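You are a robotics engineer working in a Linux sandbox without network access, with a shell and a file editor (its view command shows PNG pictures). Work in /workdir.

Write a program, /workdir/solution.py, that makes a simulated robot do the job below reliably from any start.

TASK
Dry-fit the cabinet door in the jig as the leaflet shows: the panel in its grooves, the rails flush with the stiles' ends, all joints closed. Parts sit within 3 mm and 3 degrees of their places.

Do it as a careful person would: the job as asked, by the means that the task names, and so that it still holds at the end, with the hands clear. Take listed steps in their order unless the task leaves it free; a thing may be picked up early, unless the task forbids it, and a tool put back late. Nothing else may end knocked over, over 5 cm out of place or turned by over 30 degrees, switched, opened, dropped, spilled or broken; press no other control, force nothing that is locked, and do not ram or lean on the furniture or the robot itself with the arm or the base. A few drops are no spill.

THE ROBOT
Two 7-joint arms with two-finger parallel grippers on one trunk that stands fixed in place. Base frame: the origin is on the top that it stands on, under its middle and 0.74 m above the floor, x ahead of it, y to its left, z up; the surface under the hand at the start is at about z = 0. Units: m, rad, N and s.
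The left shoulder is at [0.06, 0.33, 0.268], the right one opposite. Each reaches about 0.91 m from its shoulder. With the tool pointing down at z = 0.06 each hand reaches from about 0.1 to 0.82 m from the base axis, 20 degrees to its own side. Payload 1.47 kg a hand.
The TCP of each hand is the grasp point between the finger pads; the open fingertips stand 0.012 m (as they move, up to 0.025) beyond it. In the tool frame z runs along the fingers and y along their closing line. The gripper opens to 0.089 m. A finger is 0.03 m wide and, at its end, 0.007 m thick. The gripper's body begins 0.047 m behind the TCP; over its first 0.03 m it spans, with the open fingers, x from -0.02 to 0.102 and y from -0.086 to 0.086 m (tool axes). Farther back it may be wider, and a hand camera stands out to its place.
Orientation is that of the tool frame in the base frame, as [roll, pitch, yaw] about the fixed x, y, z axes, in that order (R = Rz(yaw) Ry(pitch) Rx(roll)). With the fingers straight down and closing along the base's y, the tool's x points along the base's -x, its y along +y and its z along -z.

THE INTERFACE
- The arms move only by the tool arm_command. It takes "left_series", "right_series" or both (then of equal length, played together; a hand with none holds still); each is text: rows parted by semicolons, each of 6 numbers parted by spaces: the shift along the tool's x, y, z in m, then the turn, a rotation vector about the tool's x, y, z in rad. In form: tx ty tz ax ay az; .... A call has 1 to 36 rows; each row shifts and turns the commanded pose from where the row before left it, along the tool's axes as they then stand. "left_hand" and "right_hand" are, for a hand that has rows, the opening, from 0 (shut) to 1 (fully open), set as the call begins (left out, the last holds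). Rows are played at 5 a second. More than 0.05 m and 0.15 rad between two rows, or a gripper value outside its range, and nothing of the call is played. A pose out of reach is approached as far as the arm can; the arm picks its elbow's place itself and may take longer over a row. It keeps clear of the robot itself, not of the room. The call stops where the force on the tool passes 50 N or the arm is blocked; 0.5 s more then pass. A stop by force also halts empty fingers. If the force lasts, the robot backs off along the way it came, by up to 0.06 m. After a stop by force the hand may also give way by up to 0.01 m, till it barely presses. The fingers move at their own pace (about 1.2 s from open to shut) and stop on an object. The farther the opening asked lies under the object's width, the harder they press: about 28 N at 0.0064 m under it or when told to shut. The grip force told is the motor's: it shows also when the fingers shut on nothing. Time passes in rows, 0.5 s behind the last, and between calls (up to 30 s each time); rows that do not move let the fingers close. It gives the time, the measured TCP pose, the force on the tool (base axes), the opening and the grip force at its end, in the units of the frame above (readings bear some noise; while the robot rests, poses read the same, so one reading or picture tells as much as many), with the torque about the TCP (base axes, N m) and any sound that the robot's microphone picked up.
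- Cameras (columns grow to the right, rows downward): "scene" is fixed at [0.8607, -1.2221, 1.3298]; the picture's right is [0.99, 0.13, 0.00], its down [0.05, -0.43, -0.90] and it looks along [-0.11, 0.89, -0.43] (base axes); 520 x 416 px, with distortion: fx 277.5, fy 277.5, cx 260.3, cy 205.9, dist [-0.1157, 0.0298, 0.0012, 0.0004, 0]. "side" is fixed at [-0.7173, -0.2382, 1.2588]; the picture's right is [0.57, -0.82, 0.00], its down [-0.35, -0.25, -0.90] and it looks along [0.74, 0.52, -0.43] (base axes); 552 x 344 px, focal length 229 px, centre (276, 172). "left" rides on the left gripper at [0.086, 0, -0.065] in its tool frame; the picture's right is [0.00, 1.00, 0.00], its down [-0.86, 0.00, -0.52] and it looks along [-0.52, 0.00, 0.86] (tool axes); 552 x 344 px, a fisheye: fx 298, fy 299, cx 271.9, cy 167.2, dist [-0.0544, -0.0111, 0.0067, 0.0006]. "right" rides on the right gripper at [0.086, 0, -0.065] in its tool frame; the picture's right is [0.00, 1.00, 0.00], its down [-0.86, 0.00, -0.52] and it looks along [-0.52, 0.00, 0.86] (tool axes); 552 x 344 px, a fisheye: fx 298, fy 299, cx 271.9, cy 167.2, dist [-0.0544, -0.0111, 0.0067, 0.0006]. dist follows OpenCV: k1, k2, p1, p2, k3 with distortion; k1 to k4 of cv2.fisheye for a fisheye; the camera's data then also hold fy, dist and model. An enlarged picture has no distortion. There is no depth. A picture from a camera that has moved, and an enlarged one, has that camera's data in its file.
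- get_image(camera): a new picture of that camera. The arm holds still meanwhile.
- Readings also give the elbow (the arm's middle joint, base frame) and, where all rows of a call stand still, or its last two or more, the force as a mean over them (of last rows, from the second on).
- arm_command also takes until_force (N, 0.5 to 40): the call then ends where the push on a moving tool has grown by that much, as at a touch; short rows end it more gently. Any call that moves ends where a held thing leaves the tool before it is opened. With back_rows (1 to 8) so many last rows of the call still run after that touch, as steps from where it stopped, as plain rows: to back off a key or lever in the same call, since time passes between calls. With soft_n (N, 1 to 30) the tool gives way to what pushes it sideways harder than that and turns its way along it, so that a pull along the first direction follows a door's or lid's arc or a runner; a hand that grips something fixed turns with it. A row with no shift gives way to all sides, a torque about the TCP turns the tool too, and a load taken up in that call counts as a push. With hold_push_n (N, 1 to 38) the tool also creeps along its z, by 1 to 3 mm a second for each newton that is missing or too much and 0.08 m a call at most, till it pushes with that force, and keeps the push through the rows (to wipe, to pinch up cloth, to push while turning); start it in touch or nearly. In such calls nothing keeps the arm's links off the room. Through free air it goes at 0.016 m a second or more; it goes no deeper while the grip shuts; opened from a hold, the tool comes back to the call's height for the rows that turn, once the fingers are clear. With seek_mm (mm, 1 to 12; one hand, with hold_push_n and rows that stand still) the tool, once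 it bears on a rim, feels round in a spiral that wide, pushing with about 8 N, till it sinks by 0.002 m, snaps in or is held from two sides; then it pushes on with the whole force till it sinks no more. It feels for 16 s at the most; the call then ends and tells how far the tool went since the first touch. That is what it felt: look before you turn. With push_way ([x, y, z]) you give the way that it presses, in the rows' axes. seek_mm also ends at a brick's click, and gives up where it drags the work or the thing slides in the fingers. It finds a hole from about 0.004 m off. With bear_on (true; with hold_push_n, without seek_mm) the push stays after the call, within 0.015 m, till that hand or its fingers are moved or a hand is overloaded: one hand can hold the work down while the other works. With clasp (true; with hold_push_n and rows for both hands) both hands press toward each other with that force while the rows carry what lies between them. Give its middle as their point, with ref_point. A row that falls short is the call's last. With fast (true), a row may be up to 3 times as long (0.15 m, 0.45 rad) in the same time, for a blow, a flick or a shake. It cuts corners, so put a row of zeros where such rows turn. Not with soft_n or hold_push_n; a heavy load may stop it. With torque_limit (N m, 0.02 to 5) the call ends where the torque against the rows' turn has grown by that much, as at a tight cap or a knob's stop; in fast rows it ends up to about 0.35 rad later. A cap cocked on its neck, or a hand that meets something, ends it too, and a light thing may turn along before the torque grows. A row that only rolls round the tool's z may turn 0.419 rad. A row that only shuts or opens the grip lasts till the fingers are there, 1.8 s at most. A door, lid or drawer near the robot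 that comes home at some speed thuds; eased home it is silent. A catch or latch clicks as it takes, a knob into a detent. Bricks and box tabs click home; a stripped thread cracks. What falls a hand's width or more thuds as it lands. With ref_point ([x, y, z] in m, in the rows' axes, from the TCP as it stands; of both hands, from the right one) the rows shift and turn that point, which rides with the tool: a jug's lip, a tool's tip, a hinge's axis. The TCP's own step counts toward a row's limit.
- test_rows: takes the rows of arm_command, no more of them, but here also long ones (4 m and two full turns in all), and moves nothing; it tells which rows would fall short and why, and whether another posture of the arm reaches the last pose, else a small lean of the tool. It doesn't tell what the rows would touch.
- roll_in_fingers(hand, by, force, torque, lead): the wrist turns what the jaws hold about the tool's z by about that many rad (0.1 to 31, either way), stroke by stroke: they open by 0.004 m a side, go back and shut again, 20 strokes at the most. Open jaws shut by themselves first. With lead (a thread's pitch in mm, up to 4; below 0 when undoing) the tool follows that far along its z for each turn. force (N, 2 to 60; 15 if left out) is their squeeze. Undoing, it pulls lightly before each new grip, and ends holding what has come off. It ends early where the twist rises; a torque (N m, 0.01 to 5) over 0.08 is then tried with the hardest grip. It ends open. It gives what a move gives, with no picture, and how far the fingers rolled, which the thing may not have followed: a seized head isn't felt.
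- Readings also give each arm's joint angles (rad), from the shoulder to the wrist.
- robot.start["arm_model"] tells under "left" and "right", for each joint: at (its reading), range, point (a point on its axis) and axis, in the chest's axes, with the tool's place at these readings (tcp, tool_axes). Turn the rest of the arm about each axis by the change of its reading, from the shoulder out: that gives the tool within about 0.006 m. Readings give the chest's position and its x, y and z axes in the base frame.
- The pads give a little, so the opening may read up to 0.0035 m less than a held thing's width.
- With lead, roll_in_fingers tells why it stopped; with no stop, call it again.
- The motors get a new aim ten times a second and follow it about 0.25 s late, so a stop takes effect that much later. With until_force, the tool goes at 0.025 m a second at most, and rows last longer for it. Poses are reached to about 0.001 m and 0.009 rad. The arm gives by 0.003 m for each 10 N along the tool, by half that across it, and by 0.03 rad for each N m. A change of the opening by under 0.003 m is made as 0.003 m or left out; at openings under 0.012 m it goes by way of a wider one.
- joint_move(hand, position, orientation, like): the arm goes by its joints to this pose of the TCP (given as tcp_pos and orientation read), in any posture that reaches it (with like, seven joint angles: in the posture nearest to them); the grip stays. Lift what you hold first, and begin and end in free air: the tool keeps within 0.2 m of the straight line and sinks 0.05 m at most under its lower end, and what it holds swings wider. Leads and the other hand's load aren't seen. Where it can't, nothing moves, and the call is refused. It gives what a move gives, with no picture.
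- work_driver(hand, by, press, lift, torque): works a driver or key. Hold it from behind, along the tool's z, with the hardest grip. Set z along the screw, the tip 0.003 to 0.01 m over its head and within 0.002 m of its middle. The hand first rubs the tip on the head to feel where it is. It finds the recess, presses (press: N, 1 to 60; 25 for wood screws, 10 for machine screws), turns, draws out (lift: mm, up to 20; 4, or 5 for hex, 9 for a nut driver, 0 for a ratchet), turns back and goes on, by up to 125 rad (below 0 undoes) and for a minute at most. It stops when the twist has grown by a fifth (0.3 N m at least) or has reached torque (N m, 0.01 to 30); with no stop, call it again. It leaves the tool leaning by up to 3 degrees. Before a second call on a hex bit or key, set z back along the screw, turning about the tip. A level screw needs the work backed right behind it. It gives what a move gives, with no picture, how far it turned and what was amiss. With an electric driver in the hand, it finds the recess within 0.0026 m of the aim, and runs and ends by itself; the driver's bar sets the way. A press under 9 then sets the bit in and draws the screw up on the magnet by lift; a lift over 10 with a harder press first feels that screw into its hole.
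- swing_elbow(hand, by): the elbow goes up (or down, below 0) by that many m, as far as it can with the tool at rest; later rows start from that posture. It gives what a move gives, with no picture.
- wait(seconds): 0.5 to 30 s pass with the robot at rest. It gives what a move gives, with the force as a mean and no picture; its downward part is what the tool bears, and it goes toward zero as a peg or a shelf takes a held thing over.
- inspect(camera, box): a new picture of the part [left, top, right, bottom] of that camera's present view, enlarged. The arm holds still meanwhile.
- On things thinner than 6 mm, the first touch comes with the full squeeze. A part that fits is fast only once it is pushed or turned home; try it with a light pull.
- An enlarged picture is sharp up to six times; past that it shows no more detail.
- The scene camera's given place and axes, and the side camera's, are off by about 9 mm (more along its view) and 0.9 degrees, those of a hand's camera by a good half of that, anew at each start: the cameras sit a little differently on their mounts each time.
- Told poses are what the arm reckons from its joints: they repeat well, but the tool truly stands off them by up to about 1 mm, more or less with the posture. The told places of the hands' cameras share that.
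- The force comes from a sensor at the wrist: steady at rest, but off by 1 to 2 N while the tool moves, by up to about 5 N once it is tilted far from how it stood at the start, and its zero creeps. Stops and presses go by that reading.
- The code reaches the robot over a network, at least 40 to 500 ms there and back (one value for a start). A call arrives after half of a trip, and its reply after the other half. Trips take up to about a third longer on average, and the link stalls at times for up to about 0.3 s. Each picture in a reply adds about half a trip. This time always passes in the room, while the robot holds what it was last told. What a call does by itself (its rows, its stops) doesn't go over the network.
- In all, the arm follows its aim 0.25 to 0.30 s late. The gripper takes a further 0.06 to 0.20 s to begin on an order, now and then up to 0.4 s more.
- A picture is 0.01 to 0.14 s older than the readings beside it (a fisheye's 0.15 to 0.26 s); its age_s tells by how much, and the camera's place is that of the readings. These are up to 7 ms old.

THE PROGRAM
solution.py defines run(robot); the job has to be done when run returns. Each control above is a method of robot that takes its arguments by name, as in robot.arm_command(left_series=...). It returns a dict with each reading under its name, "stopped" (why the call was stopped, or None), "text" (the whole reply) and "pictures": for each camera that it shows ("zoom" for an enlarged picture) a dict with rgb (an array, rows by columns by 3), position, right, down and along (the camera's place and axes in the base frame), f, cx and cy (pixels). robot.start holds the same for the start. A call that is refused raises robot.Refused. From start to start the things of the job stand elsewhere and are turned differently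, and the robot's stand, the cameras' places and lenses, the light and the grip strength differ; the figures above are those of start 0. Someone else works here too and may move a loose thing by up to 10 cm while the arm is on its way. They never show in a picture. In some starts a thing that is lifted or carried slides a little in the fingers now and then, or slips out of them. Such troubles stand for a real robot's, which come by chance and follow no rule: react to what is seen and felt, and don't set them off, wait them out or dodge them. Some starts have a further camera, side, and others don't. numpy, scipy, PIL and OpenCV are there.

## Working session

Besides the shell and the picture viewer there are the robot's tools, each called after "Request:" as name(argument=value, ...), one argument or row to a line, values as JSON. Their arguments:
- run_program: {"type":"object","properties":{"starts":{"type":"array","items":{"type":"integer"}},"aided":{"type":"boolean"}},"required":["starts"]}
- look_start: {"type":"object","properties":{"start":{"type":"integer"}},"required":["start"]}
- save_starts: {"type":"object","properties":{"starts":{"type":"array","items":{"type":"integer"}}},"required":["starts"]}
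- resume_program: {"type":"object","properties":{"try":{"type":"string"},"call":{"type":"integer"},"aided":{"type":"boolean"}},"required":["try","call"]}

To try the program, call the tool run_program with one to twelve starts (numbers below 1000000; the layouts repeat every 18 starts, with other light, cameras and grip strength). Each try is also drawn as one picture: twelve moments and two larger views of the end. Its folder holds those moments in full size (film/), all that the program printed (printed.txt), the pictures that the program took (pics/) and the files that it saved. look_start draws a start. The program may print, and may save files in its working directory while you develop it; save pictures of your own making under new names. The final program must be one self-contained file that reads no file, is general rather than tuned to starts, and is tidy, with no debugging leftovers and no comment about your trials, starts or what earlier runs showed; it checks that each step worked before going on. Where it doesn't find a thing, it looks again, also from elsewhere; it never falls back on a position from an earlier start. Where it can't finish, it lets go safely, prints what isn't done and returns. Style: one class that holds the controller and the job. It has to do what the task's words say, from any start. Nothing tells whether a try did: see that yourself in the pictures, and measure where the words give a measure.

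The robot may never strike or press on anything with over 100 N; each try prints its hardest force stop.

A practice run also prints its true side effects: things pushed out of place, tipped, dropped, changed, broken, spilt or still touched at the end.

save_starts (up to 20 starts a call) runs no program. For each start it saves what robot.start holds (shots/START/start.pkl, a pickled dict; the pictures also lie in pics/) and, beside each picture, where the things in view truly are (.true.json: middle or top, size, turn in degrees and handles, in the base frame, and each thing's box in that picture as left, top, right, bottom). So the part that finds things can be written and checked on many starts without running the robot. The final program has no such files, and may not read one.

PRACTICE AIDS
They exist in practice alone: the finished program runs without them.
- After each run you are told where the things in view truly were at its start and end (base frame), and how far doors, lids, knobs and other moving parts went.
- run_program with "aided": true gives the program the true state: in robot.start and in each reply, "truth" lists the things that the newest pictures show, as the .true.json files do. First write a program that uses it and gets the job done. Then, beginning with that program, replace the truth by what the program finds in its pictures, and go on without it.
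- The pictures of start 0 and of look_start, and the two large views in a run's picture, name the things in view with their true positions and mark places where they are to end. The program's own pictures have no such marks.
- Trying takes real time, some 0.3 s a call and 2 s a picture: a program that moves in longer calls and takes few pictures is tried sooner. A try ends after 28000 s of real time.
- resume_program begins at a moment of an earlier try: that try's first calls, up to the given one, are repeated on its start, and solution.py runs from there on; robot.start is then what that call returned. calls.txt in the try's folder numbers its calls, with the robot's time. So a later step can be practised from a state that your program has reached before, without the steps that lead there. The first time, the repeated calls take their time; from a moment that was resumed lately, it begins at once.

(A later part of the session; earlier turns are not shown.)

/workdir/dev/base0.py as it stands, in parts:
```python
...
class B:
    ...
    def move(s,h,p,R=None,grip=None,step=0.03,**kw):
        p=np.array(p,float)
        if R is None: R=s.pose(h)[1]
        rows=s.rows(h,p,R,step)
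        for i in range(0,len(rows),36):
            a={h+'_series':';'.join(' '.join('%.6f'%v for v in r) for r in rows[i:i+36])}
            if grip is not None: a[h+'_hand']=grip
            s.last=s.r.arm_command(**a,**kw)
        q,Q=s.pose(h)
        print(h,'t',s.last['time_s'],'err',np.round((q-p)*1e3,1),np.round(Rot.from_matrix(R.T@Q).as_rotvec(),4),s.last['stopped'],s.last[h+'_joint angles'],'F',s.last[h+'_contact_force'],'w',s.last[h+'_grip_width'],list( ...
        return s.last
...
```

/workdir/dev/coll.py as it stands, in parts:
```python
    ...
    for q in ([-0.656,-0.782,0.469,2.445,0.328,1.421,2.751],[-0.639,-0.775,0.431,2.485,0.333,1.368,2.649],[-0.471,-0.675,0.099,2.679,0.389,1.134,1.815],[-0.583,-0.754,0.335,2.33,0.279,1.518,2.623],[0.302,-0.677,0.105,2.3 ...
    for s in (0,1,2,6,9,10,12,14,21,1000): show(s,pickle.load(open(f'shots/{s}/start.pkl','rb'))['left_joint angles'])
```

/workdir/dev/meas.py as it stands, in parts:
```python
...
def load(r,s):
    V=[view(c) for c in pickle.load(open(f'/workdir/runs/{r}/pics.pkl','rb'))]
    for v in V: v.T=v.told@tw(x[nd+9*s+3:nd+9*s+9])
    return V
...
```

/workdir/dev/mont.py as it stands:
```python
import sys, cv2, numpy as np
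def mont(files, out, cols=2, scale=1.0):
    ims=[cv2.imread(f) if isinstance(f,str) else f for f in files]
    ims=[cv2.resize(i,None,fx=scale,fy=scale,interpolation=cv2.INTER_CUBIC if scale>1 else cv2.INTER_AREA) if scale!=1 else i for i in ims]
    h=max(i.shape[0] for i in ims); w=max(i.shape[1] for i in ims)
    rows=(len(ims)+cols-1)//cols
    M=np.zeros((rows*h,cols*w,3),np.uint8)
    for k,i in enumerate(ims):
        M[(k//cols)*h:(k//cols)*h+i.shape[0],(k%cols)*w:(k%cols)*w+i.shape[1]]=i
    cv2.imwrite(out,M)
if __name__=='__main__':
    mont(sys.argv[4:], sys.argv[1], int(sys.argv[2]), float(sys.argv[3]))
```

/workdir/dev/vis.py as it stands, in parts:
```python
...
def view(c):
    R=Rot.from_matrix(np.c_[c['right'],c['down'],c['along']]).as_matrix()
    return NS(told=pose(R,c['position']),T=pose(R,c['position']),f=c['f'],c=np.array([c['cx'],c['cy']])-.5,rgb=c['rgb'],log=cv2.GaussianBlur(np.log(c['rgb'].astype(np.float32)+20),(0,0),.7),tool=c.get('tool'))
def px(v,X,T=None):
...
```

```bash
cd /workdir; python3 - <<'E'
import sys,os; sys.path.insert(0,'dev')
from vis import *
ims=[]
gx,gy=np.meshgrid(np.arange(.2,.85,.002),np.arange(.45,-.65,-.002))
for s in [0,37,55,73,45,47,6,14,16,70,40,17]:
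    d=pickle.load(open(f'shots/{s}/start.pkl','rb')); c=d['pictures']['scene']
    R=np.c_[c['right'],c['down'],c['along']]
    im=cv2.resize(c['rgb'][:,:,::-1],None,fx=3,fy=3,interpolation=cv2.INTER_CUBIC)
    K=np.array([[c['f'],0,c['cx']],[0,c.get('fy',c['f']),c['cy']],[0,0,1]])
    def P(X): return cv2.projectPoints((np.array(X,float)-c['position'])@R,np.zeros(3),np.zeros(3),K,np.array(c.get('dist',[0]*5),float))[0][:,0]*3
    for a,b in (([.7,-.563,0],[.7,.65,0]),([.7,-.563,0],[-.1,-.563,0]),([.045,.517,0],[.045,.517,1]),([-.045,.517,0],[-.045,.517,1])):
        for p in P(np.linspace(a,b,25)): cv2.circle(im,(int(p[0]),int(p[1])),1,(255,0,0),-1)
    u=P([[.25,0,.15]])[0].astype(int); im=cv2.copyMakeBorder(im,300,300,300,300,0)[u[1]:u[1]+600,u[0]+80:u[0]+500].copy()
    cv2.putText(im,str(s),(5,25),0,1,(0,0,255),2); ims.append(im); print(s,c['position'],d['pictures'].get('side',{}).get('position'))
mont(ims,'view/a.png',4,1)
E
```

```text
0 [ 0.8607 -1.2221  1.3298] [-0.7173 -0.2382  1.2588]Traceback (most recent call last):
  File "<stdin>", line 12, in <module>
cv2.error: OpenCV(4.12.0) :-1: error: (-5:Bad argument) in function 'circle'
> Overload resolution failed:
>  - Can't parse 'center'. Sequence item with index 0 has a wrong type
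>  - Can't parse 'center'. Sequence item with index 0 has a wrong type
```

View /workdir/view/a.png

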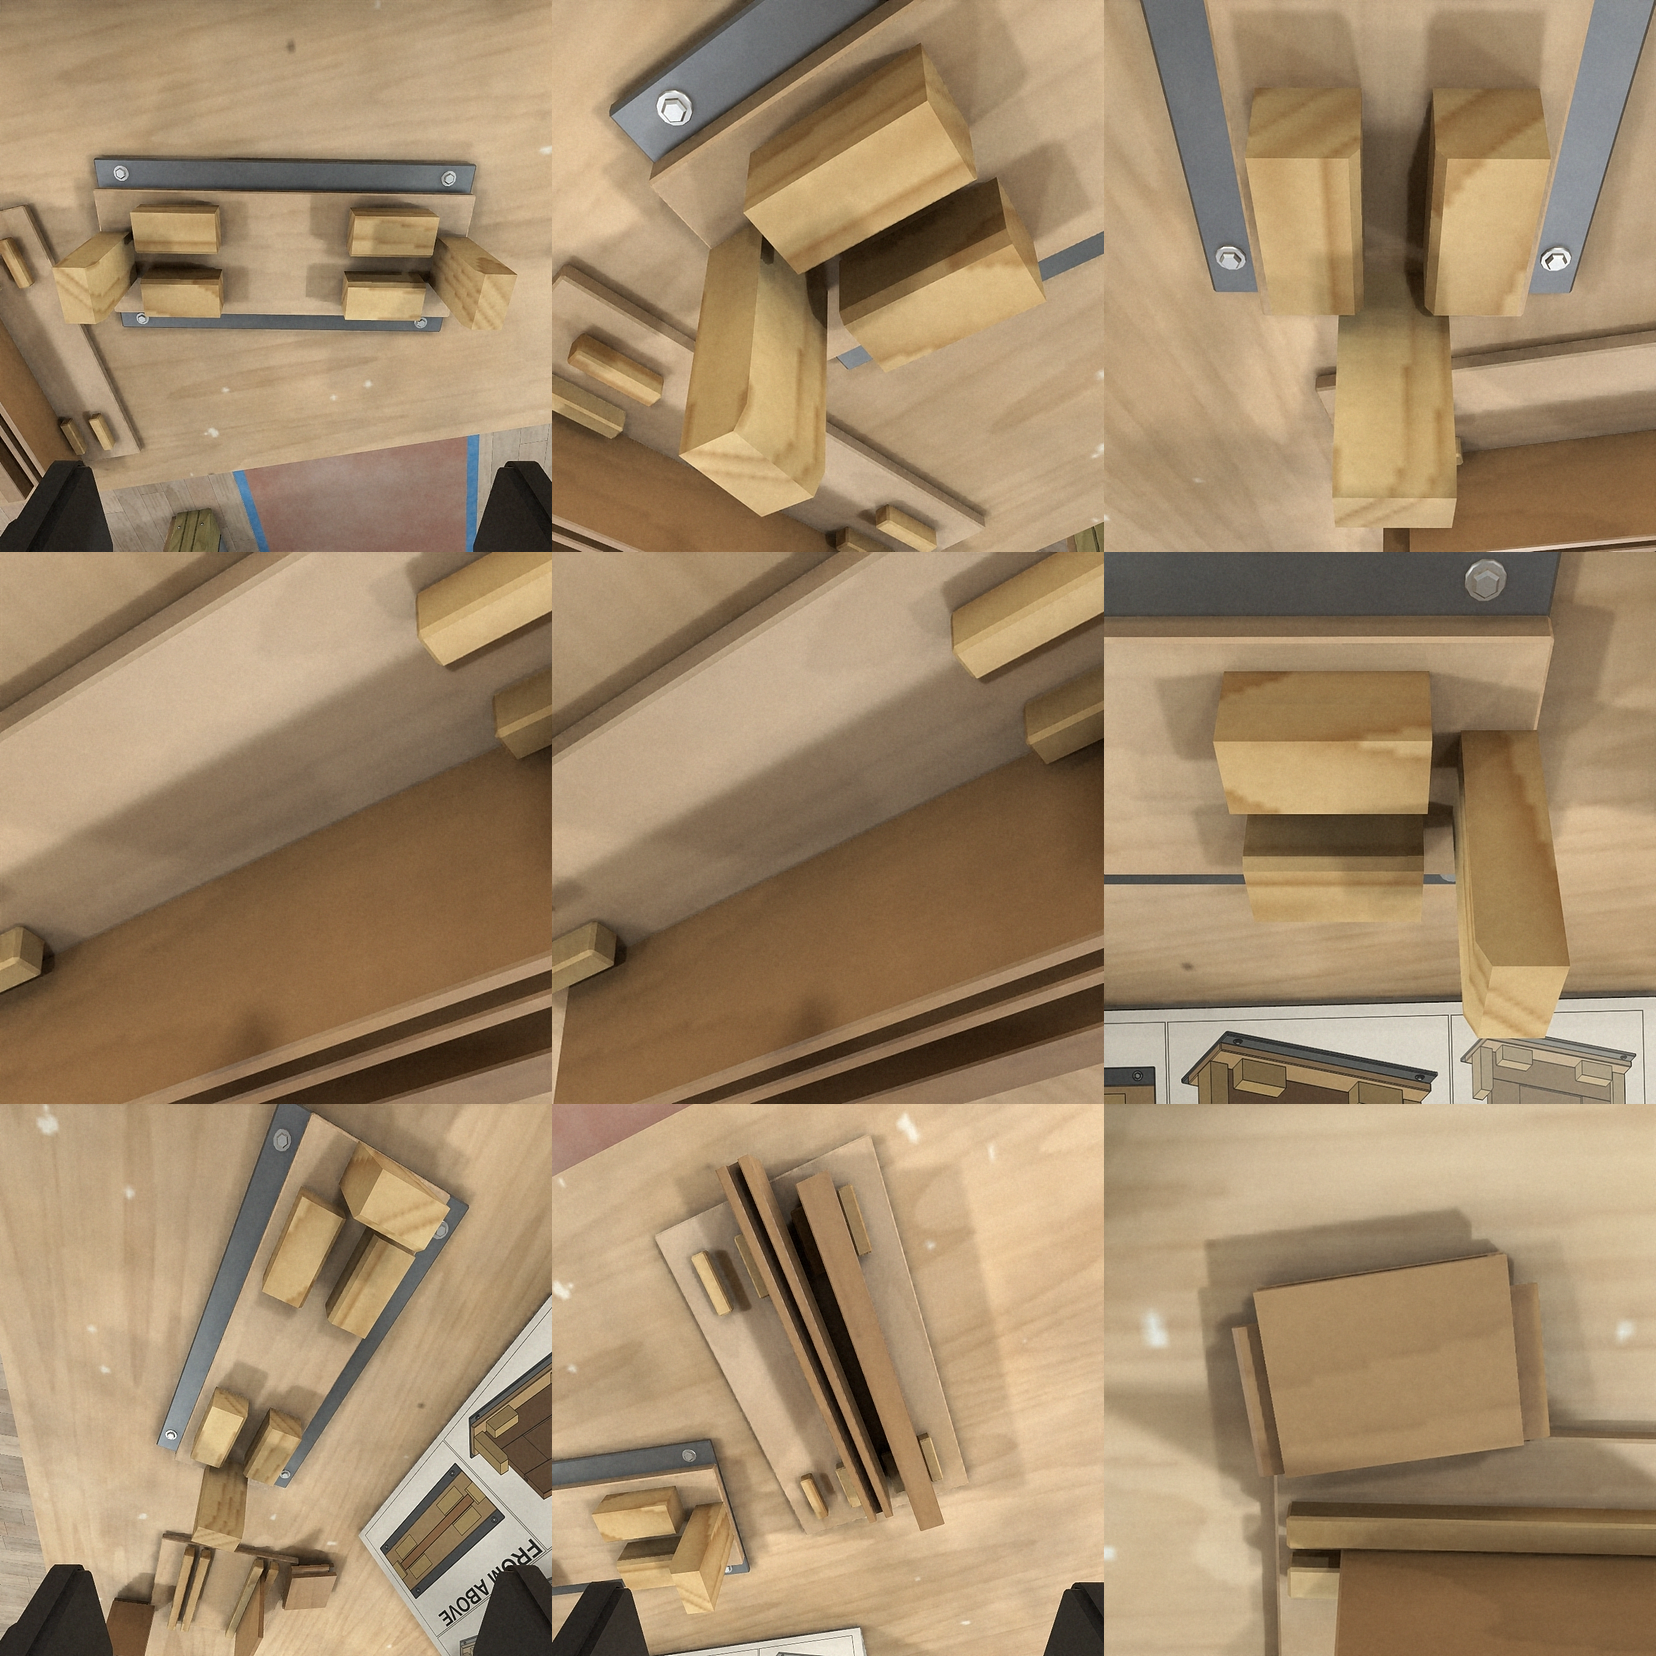

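```bash
cd /workdir; python3 - <<'E'
import sys,os; sys.path.insert(0,'dev')
from vis import *
ims=[]
gx,gy=np.meshgrid(np.arange(-.2,.85,.004),np.arange(.9,-.7,-.004))
for s in [0,37,55,73,45,47,6,14,16,70,40,17]:
    d=pickle.load(open(f'shots/{s}/start.pkl','rb')); o=[]
    for h in ('left','right'):
        c=d['pictures'][h]; R=np.c_[c['right'],c['down'],c['along']]
        Y=(np.stack([gx,gy,0*gx],-1)-c['position'])@R; r=np.hypot(Y[...,0],Y[...,1]); t=np.arctan2(r,Y[...,2]); k=c['dist']; td=t*(1+k[0]*t**2+k[1]*t**4+k[2]*t**6+k[3]*t**8)
        uv=(Y[...,:2]*(td/r)[...,None]*c['f']+[c['cx'],c['cy']]).astype(np.float32); uv[t>1.3]=-9
        o.append(cv2.remap(c['rgb'][:,:,::-1],uv,None,1))
    im=np.where(((gy>.3)&(o[0].sum(-1)>0)|(o[1].sum(-1)==0))[...,None],o[0],o[1])
    im[::6,int(.9/.004)]=(255,0,0); im[int(1.463/.004),::6]=(255,0,0); im[int(.383/.004),::6]=(255,0,0)
    cv2.putText(im,str(s),(5,25),0,1,(0,0,255),2); ims.append(im); print(s,d['pictures']['scene']['position'],d['pictures'].get('side',{}).get('position'))
mont(ims,'view/a.png',6,1)
E
```

```text
0 [ 0.8607 -1.2221  1.3298] [-0.7173 -0.2382  1.2588]
37 [-0.0875  0.0258  0.7844] [ 0.7931 -0.8929  1.3076]
55 [-0.074   0.0295  0.803 ] [-0.0836 -0.675   1.4462]
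73 [ 1.4427 -0.808   1.284 ] [-0.2791 -0.5948  1.3839]
45 [-0.0741  0.0156  0.7973] [ 0.8909 -1.6336  1.4189]
47 [-0.0777  0.0112  0.7915] [ 0.9311 -0.9413  1.1706]
6 [ 1.2955 -0.903   1.1928] [ 1.4694 -1.6206  1.321 ]
14 [ 1.1674 -0.9956  1.1289] [ 1.2831 -1.728   1.2378]
16 [ 2.3213 -0.2967  1.3953] [-0.1095 -0.6983  1.3933]
70 [-0.0788  0.0035  0.7892] [ 0.8894 -0.8897  1.3981]
40 [-0.081   0.0085  0.7872] None
17 [-0.0793  0.0079  0.7891] [ 1.4475 -0.8068  1.4267]
```

View /workdir/view/a.png

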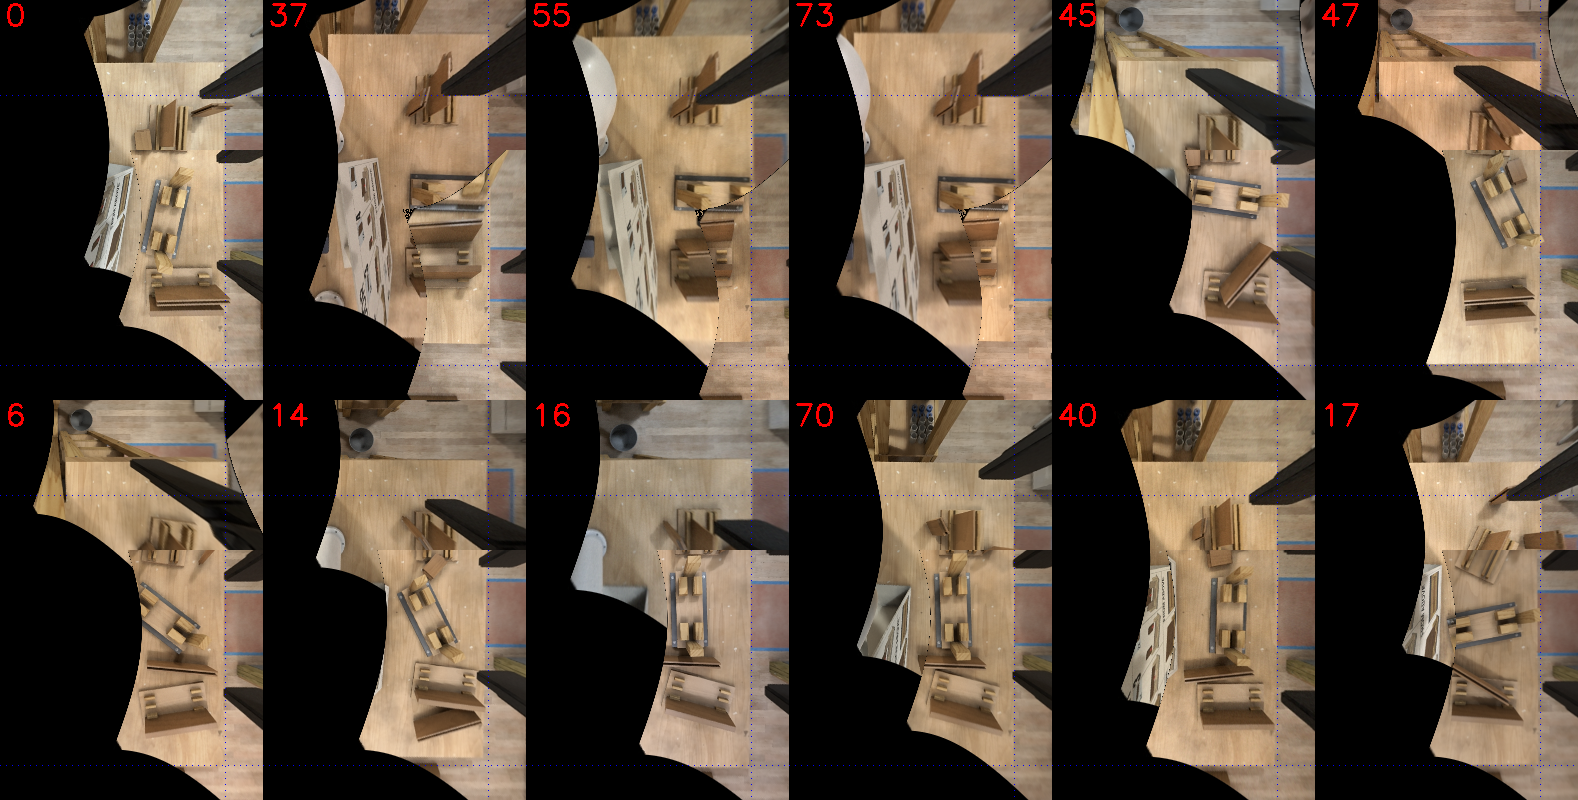

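```bash
cd /workdir; python3 - <<'E'
import sys,os; sys.path.insert(0,'dev')
from vis import *
ims=[]
gx,gy=np.meshgrid(np.arange(-.2,.85,.004),np.arange(.9,-.7,-.004))
for s in [2,20,3,5,7,8,10,1000,12,48,13,15]:
    d=pickle.load(open(f'shots/{s}/start.pkl','rb')); o=[]
    for h in ('left','right'):
        c=d['pictures'][h]; R=np.c_[c['right'],c['down'],c['along']]
        Y=(np.stack([gx,gy,0*gx],-1)-c['position'])@R; r=np.hypot(Y[...,0],Y[...,1]); t=np.arctan2(r,Y[...,2]); k=c['dist']; td=t*(1+k[0]*t**2+k[1]*t**4+k[2]*t**6+k[3]*t**8)
        uv=(Y[...,:2]*(td/r)[...,None]*c['f']+[c['cx'],c['cy']]).astype(np.float32); uv[t>1.3]=-9
        o.append(cv2.remap(c['rgb'][:,:,::-1],uv,None,1))
    im=np.where(((gy>.3)&(o[0].sum(-1)>0)|(o[1].sum(-1)==0))[...,None],o[0],o[1])
    im[::6,int(.9/.004)]=(255,0,0); im[int(1.463/.004),::6]=(255,0,0); im[int(.25/.004),::6]=(255,0,0)
    cv2.putText(im,str(s),(5,25),0,1,(0,0,255),2); ims.append(im)
mont(ims,'view/b.png',6,1)
E
```

```text
(no output)
```

View /workdir/view/b.png

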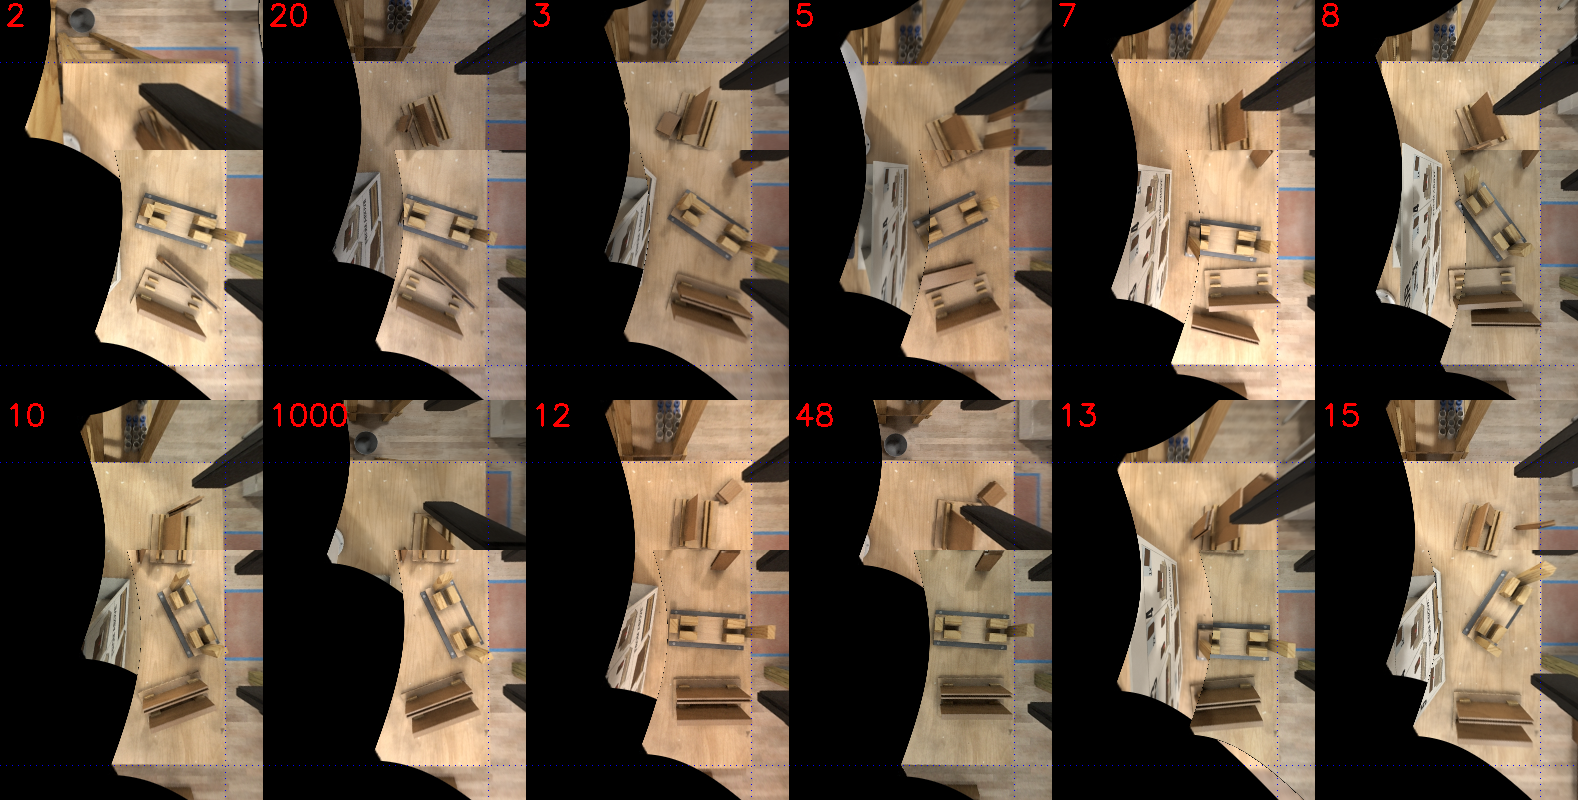

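```bash
cd /workdir; ls runs/012_start14/film; grep -E "stopped in|right_joint|right_elbow|leant" runs/012_start14/printed.txt | head -24; head -12 runs/012_start14/calls.txt | cut -c1-120; python3 dev/mont.py view/a.png 2 1 $(ls runs/012_start14/film/* | head -2) $(ls runs/012_start14/film/* | tail -2)
```

```text
00_0s.png
01_11s.png
02_23s.png
03_29s.png
04_44s.png
05_55s.png
06_67s.png
07_79s.png
08_92s.png
09_100s.png
10_116s.png
11_127s.png
right_joint angles: [-0.749, 0.925, 1.991, 1.791, -0.838, 1.756, -3.021]
right_elbow: [0.255, -0.445, 0.4611]
the right upper arm leant on something, up to 55 N
stopped in row 10 (right hand): the arm was blocked (upper arm on something outside); the commanded pose is now the measured one
right_joint angles: [-0.742, 0.941, 2.0, 1.791, -0.853, 1.772, -3.026]
right_elbow: [0.2568, -0.446, 0.4579]
the right upper arm leant on something, up to 58 N
stopped in row 2 (right hand): the arm was blocked (upper arm on something outside); the commanded pose is now the measured one
right_joint angles: [-0.742, 0.972, 2.023, 1.796, -0.88, 1.798, -3.044]
right_elbow: [0.2611, -0.45, 0.4521]
the right upper arm leant on something, up to 54 N
stopped in row 2 (right hand): the arm was blocked (upper arm on something outside); the commanded pose is now the measured one
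right_joint angles: [-0.749, 1.005, 2.044, 1.808, -0.909, 1.824, -3.051]
right_elbow: [0.2639, -0.456, 0.445]
the right upper arm leant on something, up to 58 N
stopped in row 2 (right hand): the arm was blocked (upper arm on something outside); the commanded pose is now the measured one
right_joint angles: [-0.791, 1.009, 2.047, 1.82, -0.913, 1.817, -3.039]
right_elbow: [0.2581, -0.4638, 0.4449]
the right upper arm leant on something, up to 54 N
stopped in row 2 (right hand): the arm was blocked (upper arm on something outside); the commanded pose is now the measured one
1 4.2 s arm_command
2 5.2 s arm_command
3 6.3 s arm_command
4 7.4 s arm_command
5 8.5 s arm_command
6 10.7 s arm_command
7 12.3 s arm_command
8 13.9 s arm_command
9 15.5 s arm_command
10 17.1 s arm_command
11 18.5 s arm_command
12 19.9 s arm_command
```

View /workdir/view/a.png

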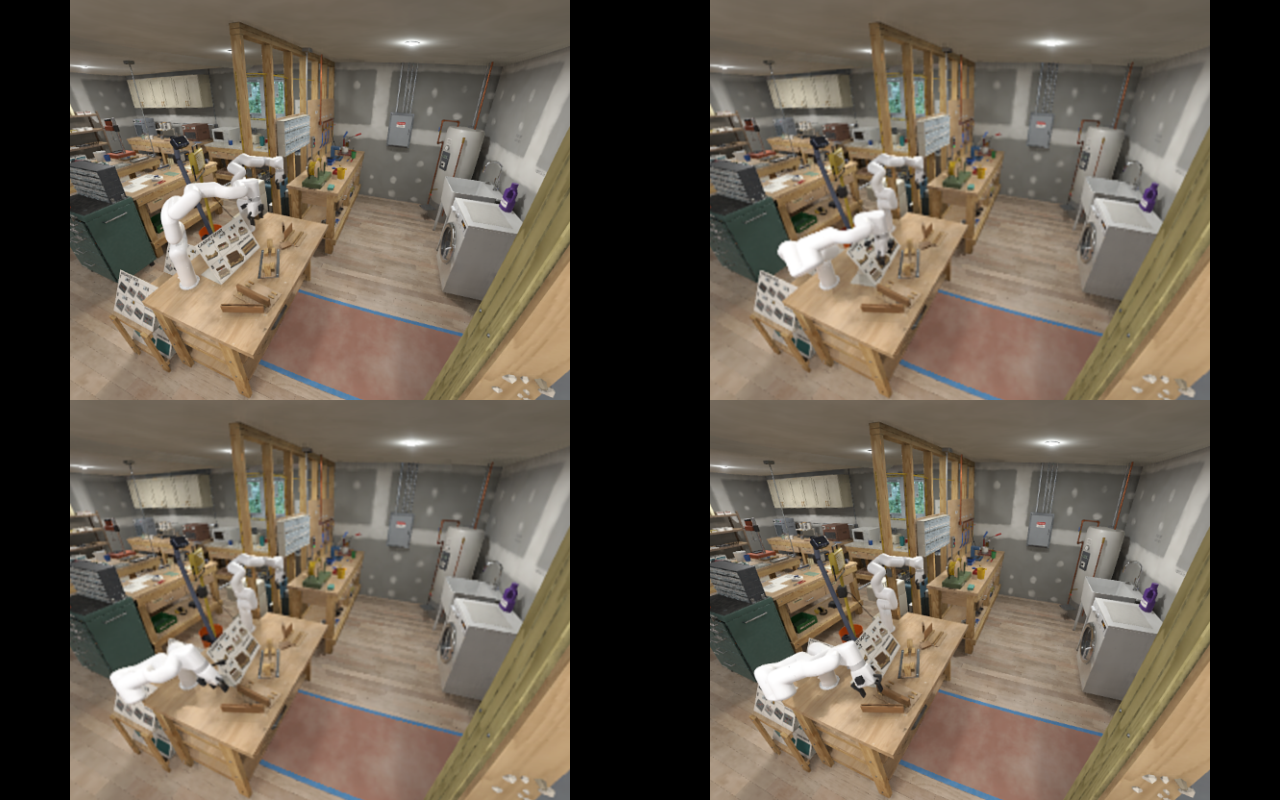

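```bash
cd /workdir; python3 - <<'E'
import json,glob,numpy as np
for s in range(18):
    T={}
    for k in (s,s+36,s+54):
        for f in glob.glob(f'shots/{k}/pics/*.true.json'):
            d=json.load(open(f)); d=d if isinstance(d,list) else d.get('things',d)
            for t in d:
                if 'leaflet' in str(t.get('name')): T=t
    if not T: print(s,'none'); continue
    if s==0: print(T)
    p=np.array(T['middle']); a=np.radians([v for k,v in T.items() if 'turn' in k][0]); u=np.array([np.cos(a),np.sin(a)]); u*=np.sign(u[1]); f=np.array([u[1],-u[0]])
    L=p[:2]+.21*u-.015*f-[.06,.33]; R=p[:2]-.21*u-.015*f-[.06,-.33]
    print(s,p[:2],round(np.degrees(a)),'left',L.round(3),np.linalg.norm(L).round(3),'right',R.round(3),np.linalg.norm(R).round(3))
E
ls runs/002_start0/pics runs/003_start0/pics | head -40
```

```text
{'name': 'leaflet', 'centre': [0.197, 0.043, 0.133], 'size': [0.42, 0.193, 0.265], 'yaw': 80.0, 'tilt': 0, 'foot_top_z': [0.0, 0.265], 'box': [-40, -121, 232, 123]}
runs/002_start0/pics:
000_left.json
000_left.png
000_right.json
000_right.png
000_scene.json
000_scene.png
000_side.json
000_side.png
001_zoom.json
001_zoom.png
002_zoom.json
002_zoom.png
003_zoom.json
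003_zoom.png
004_zoom.json
004_zoom.png
005_zoom.json
005_zoom.png
006_zoom.json
006_zoom.png

runs/003_start0/pics:
000_left.json
000_left.png
000_right.json
000_right.png
000_scene.json
000_scene.png
000_side.json
000_side.png
004_zoom.json
004_zoom.png
005_zoom.json
005_zoom.png
006_zoom.json
006_zoom.png
007_zoom.json
007_zoom.png
008_zoom.jsonTraceback (most recent call last):
  File "<stdin>", line 11, in <module>
KeyError: 'middle'
```

```bash
cd /workdir; python3 - <<'E'
import json,glob,numpy as np
for s in range(18):
    T={}
    for k in (s,s+36,s+54):
        for f in glob.glob(f'shots/{k}/pics/*.true.json'):
            d=json.load(open(f)); d=d if isinstance(d,list) else d.get('things',d)
            for t in d:
                if 'leaflet' in str(t.get('name')): T=t
    if not T: continue
    p=np.array(T['centre']); a=np.radians(T['yaw']); u=np.array([np.cos(a),np.sin(a)]); u*=np.sign(u[1]); f=np.array([u[1],-u[0]])
    L=p[:2]+.21*u-.05*f-[.06,.33]; R=p[:2]-.21*u-.05*f-[.06,-.33]
    print(s,p[:2],round(np.degrees(a)),'left',L.round(3),np.linalg.norm(L).round(3),'right',R.round(3),np.linalg.norm(R).round(3))
E
python3 - <<'E'
import sys; sys.path.insert(0,'/workdir/dev')
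from vis import *
ims=[]
for s,h in ((37,'left'),(37,'scene'),(70,'scene'),(17,'left'),(45,'scene'),(8,'left')):
    ims.append(pickle.load(open(f'/workdir/shots/{s}/start.pkl','rb'))['pictures'][h]['rgb'][:,:,::-1].copy())
mont(ims,'/workdir/view/a.png',3,1)
E
```

```text
0 [0.197 0.043] 80 left [ 0.124 -0.072] 0.143 right [0.051 0.175] 0.182
1 [0.19  0.045] 98 left [ 0.051 -0.084] 0.098 right [0.11 0.16] 0.194
2 [ 0.184 -0.006] 93 left [ 0.063 -0.129] 0.144 right [0.085 0.112] 0.14
4 [0.206 0.033] 92 left [ 0.089 -0.089] 0.126 right [0.103 0.151] 0.183
5 [0.174 0.041] 89 left [ 0.068 -0.078] 0.103 right [0.06  0.162] 0.173
6 [0.165 0.003] 87 left [ 0.066 -0.115] 0.132 right [0.044 0.126] 0.133
7 [0.169 0.016] 88 left [ 0.066 -0.102] 0.122 right [0.052 0.138] 0.147
8 [0.208 0.033] 89 left [ 0.102 -0.086] 0.133 right [0.094 0.154] 0.181
9 [0.197 0.014] 92 left [ 0.08  -0.108] 0.134 right [0.094 0.132] 0.163
10 [ 0.206 -0.017] 86 left [ 0.111 -0.134] 0.174 right [0.081 0.107] 0.134
12 [ 0.196 -0.036] 81 left [ 0.119 -0.151] 0.192 right [0.054 0.094] 0.109
14 [ 0.186 -0.047] 86 left [ 0.091 -0.164] 0.187 right [0.061 0.077] 0.099
16 [ 0.177 -0.046] 87 left [ 0.078 -0.164] 0.181 right [0.056 0.077] 0.095
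17 [0.198 0.042] 88 left [ 0.095 -0.076] 0.122 right [0.081 0.164] 0.183
```

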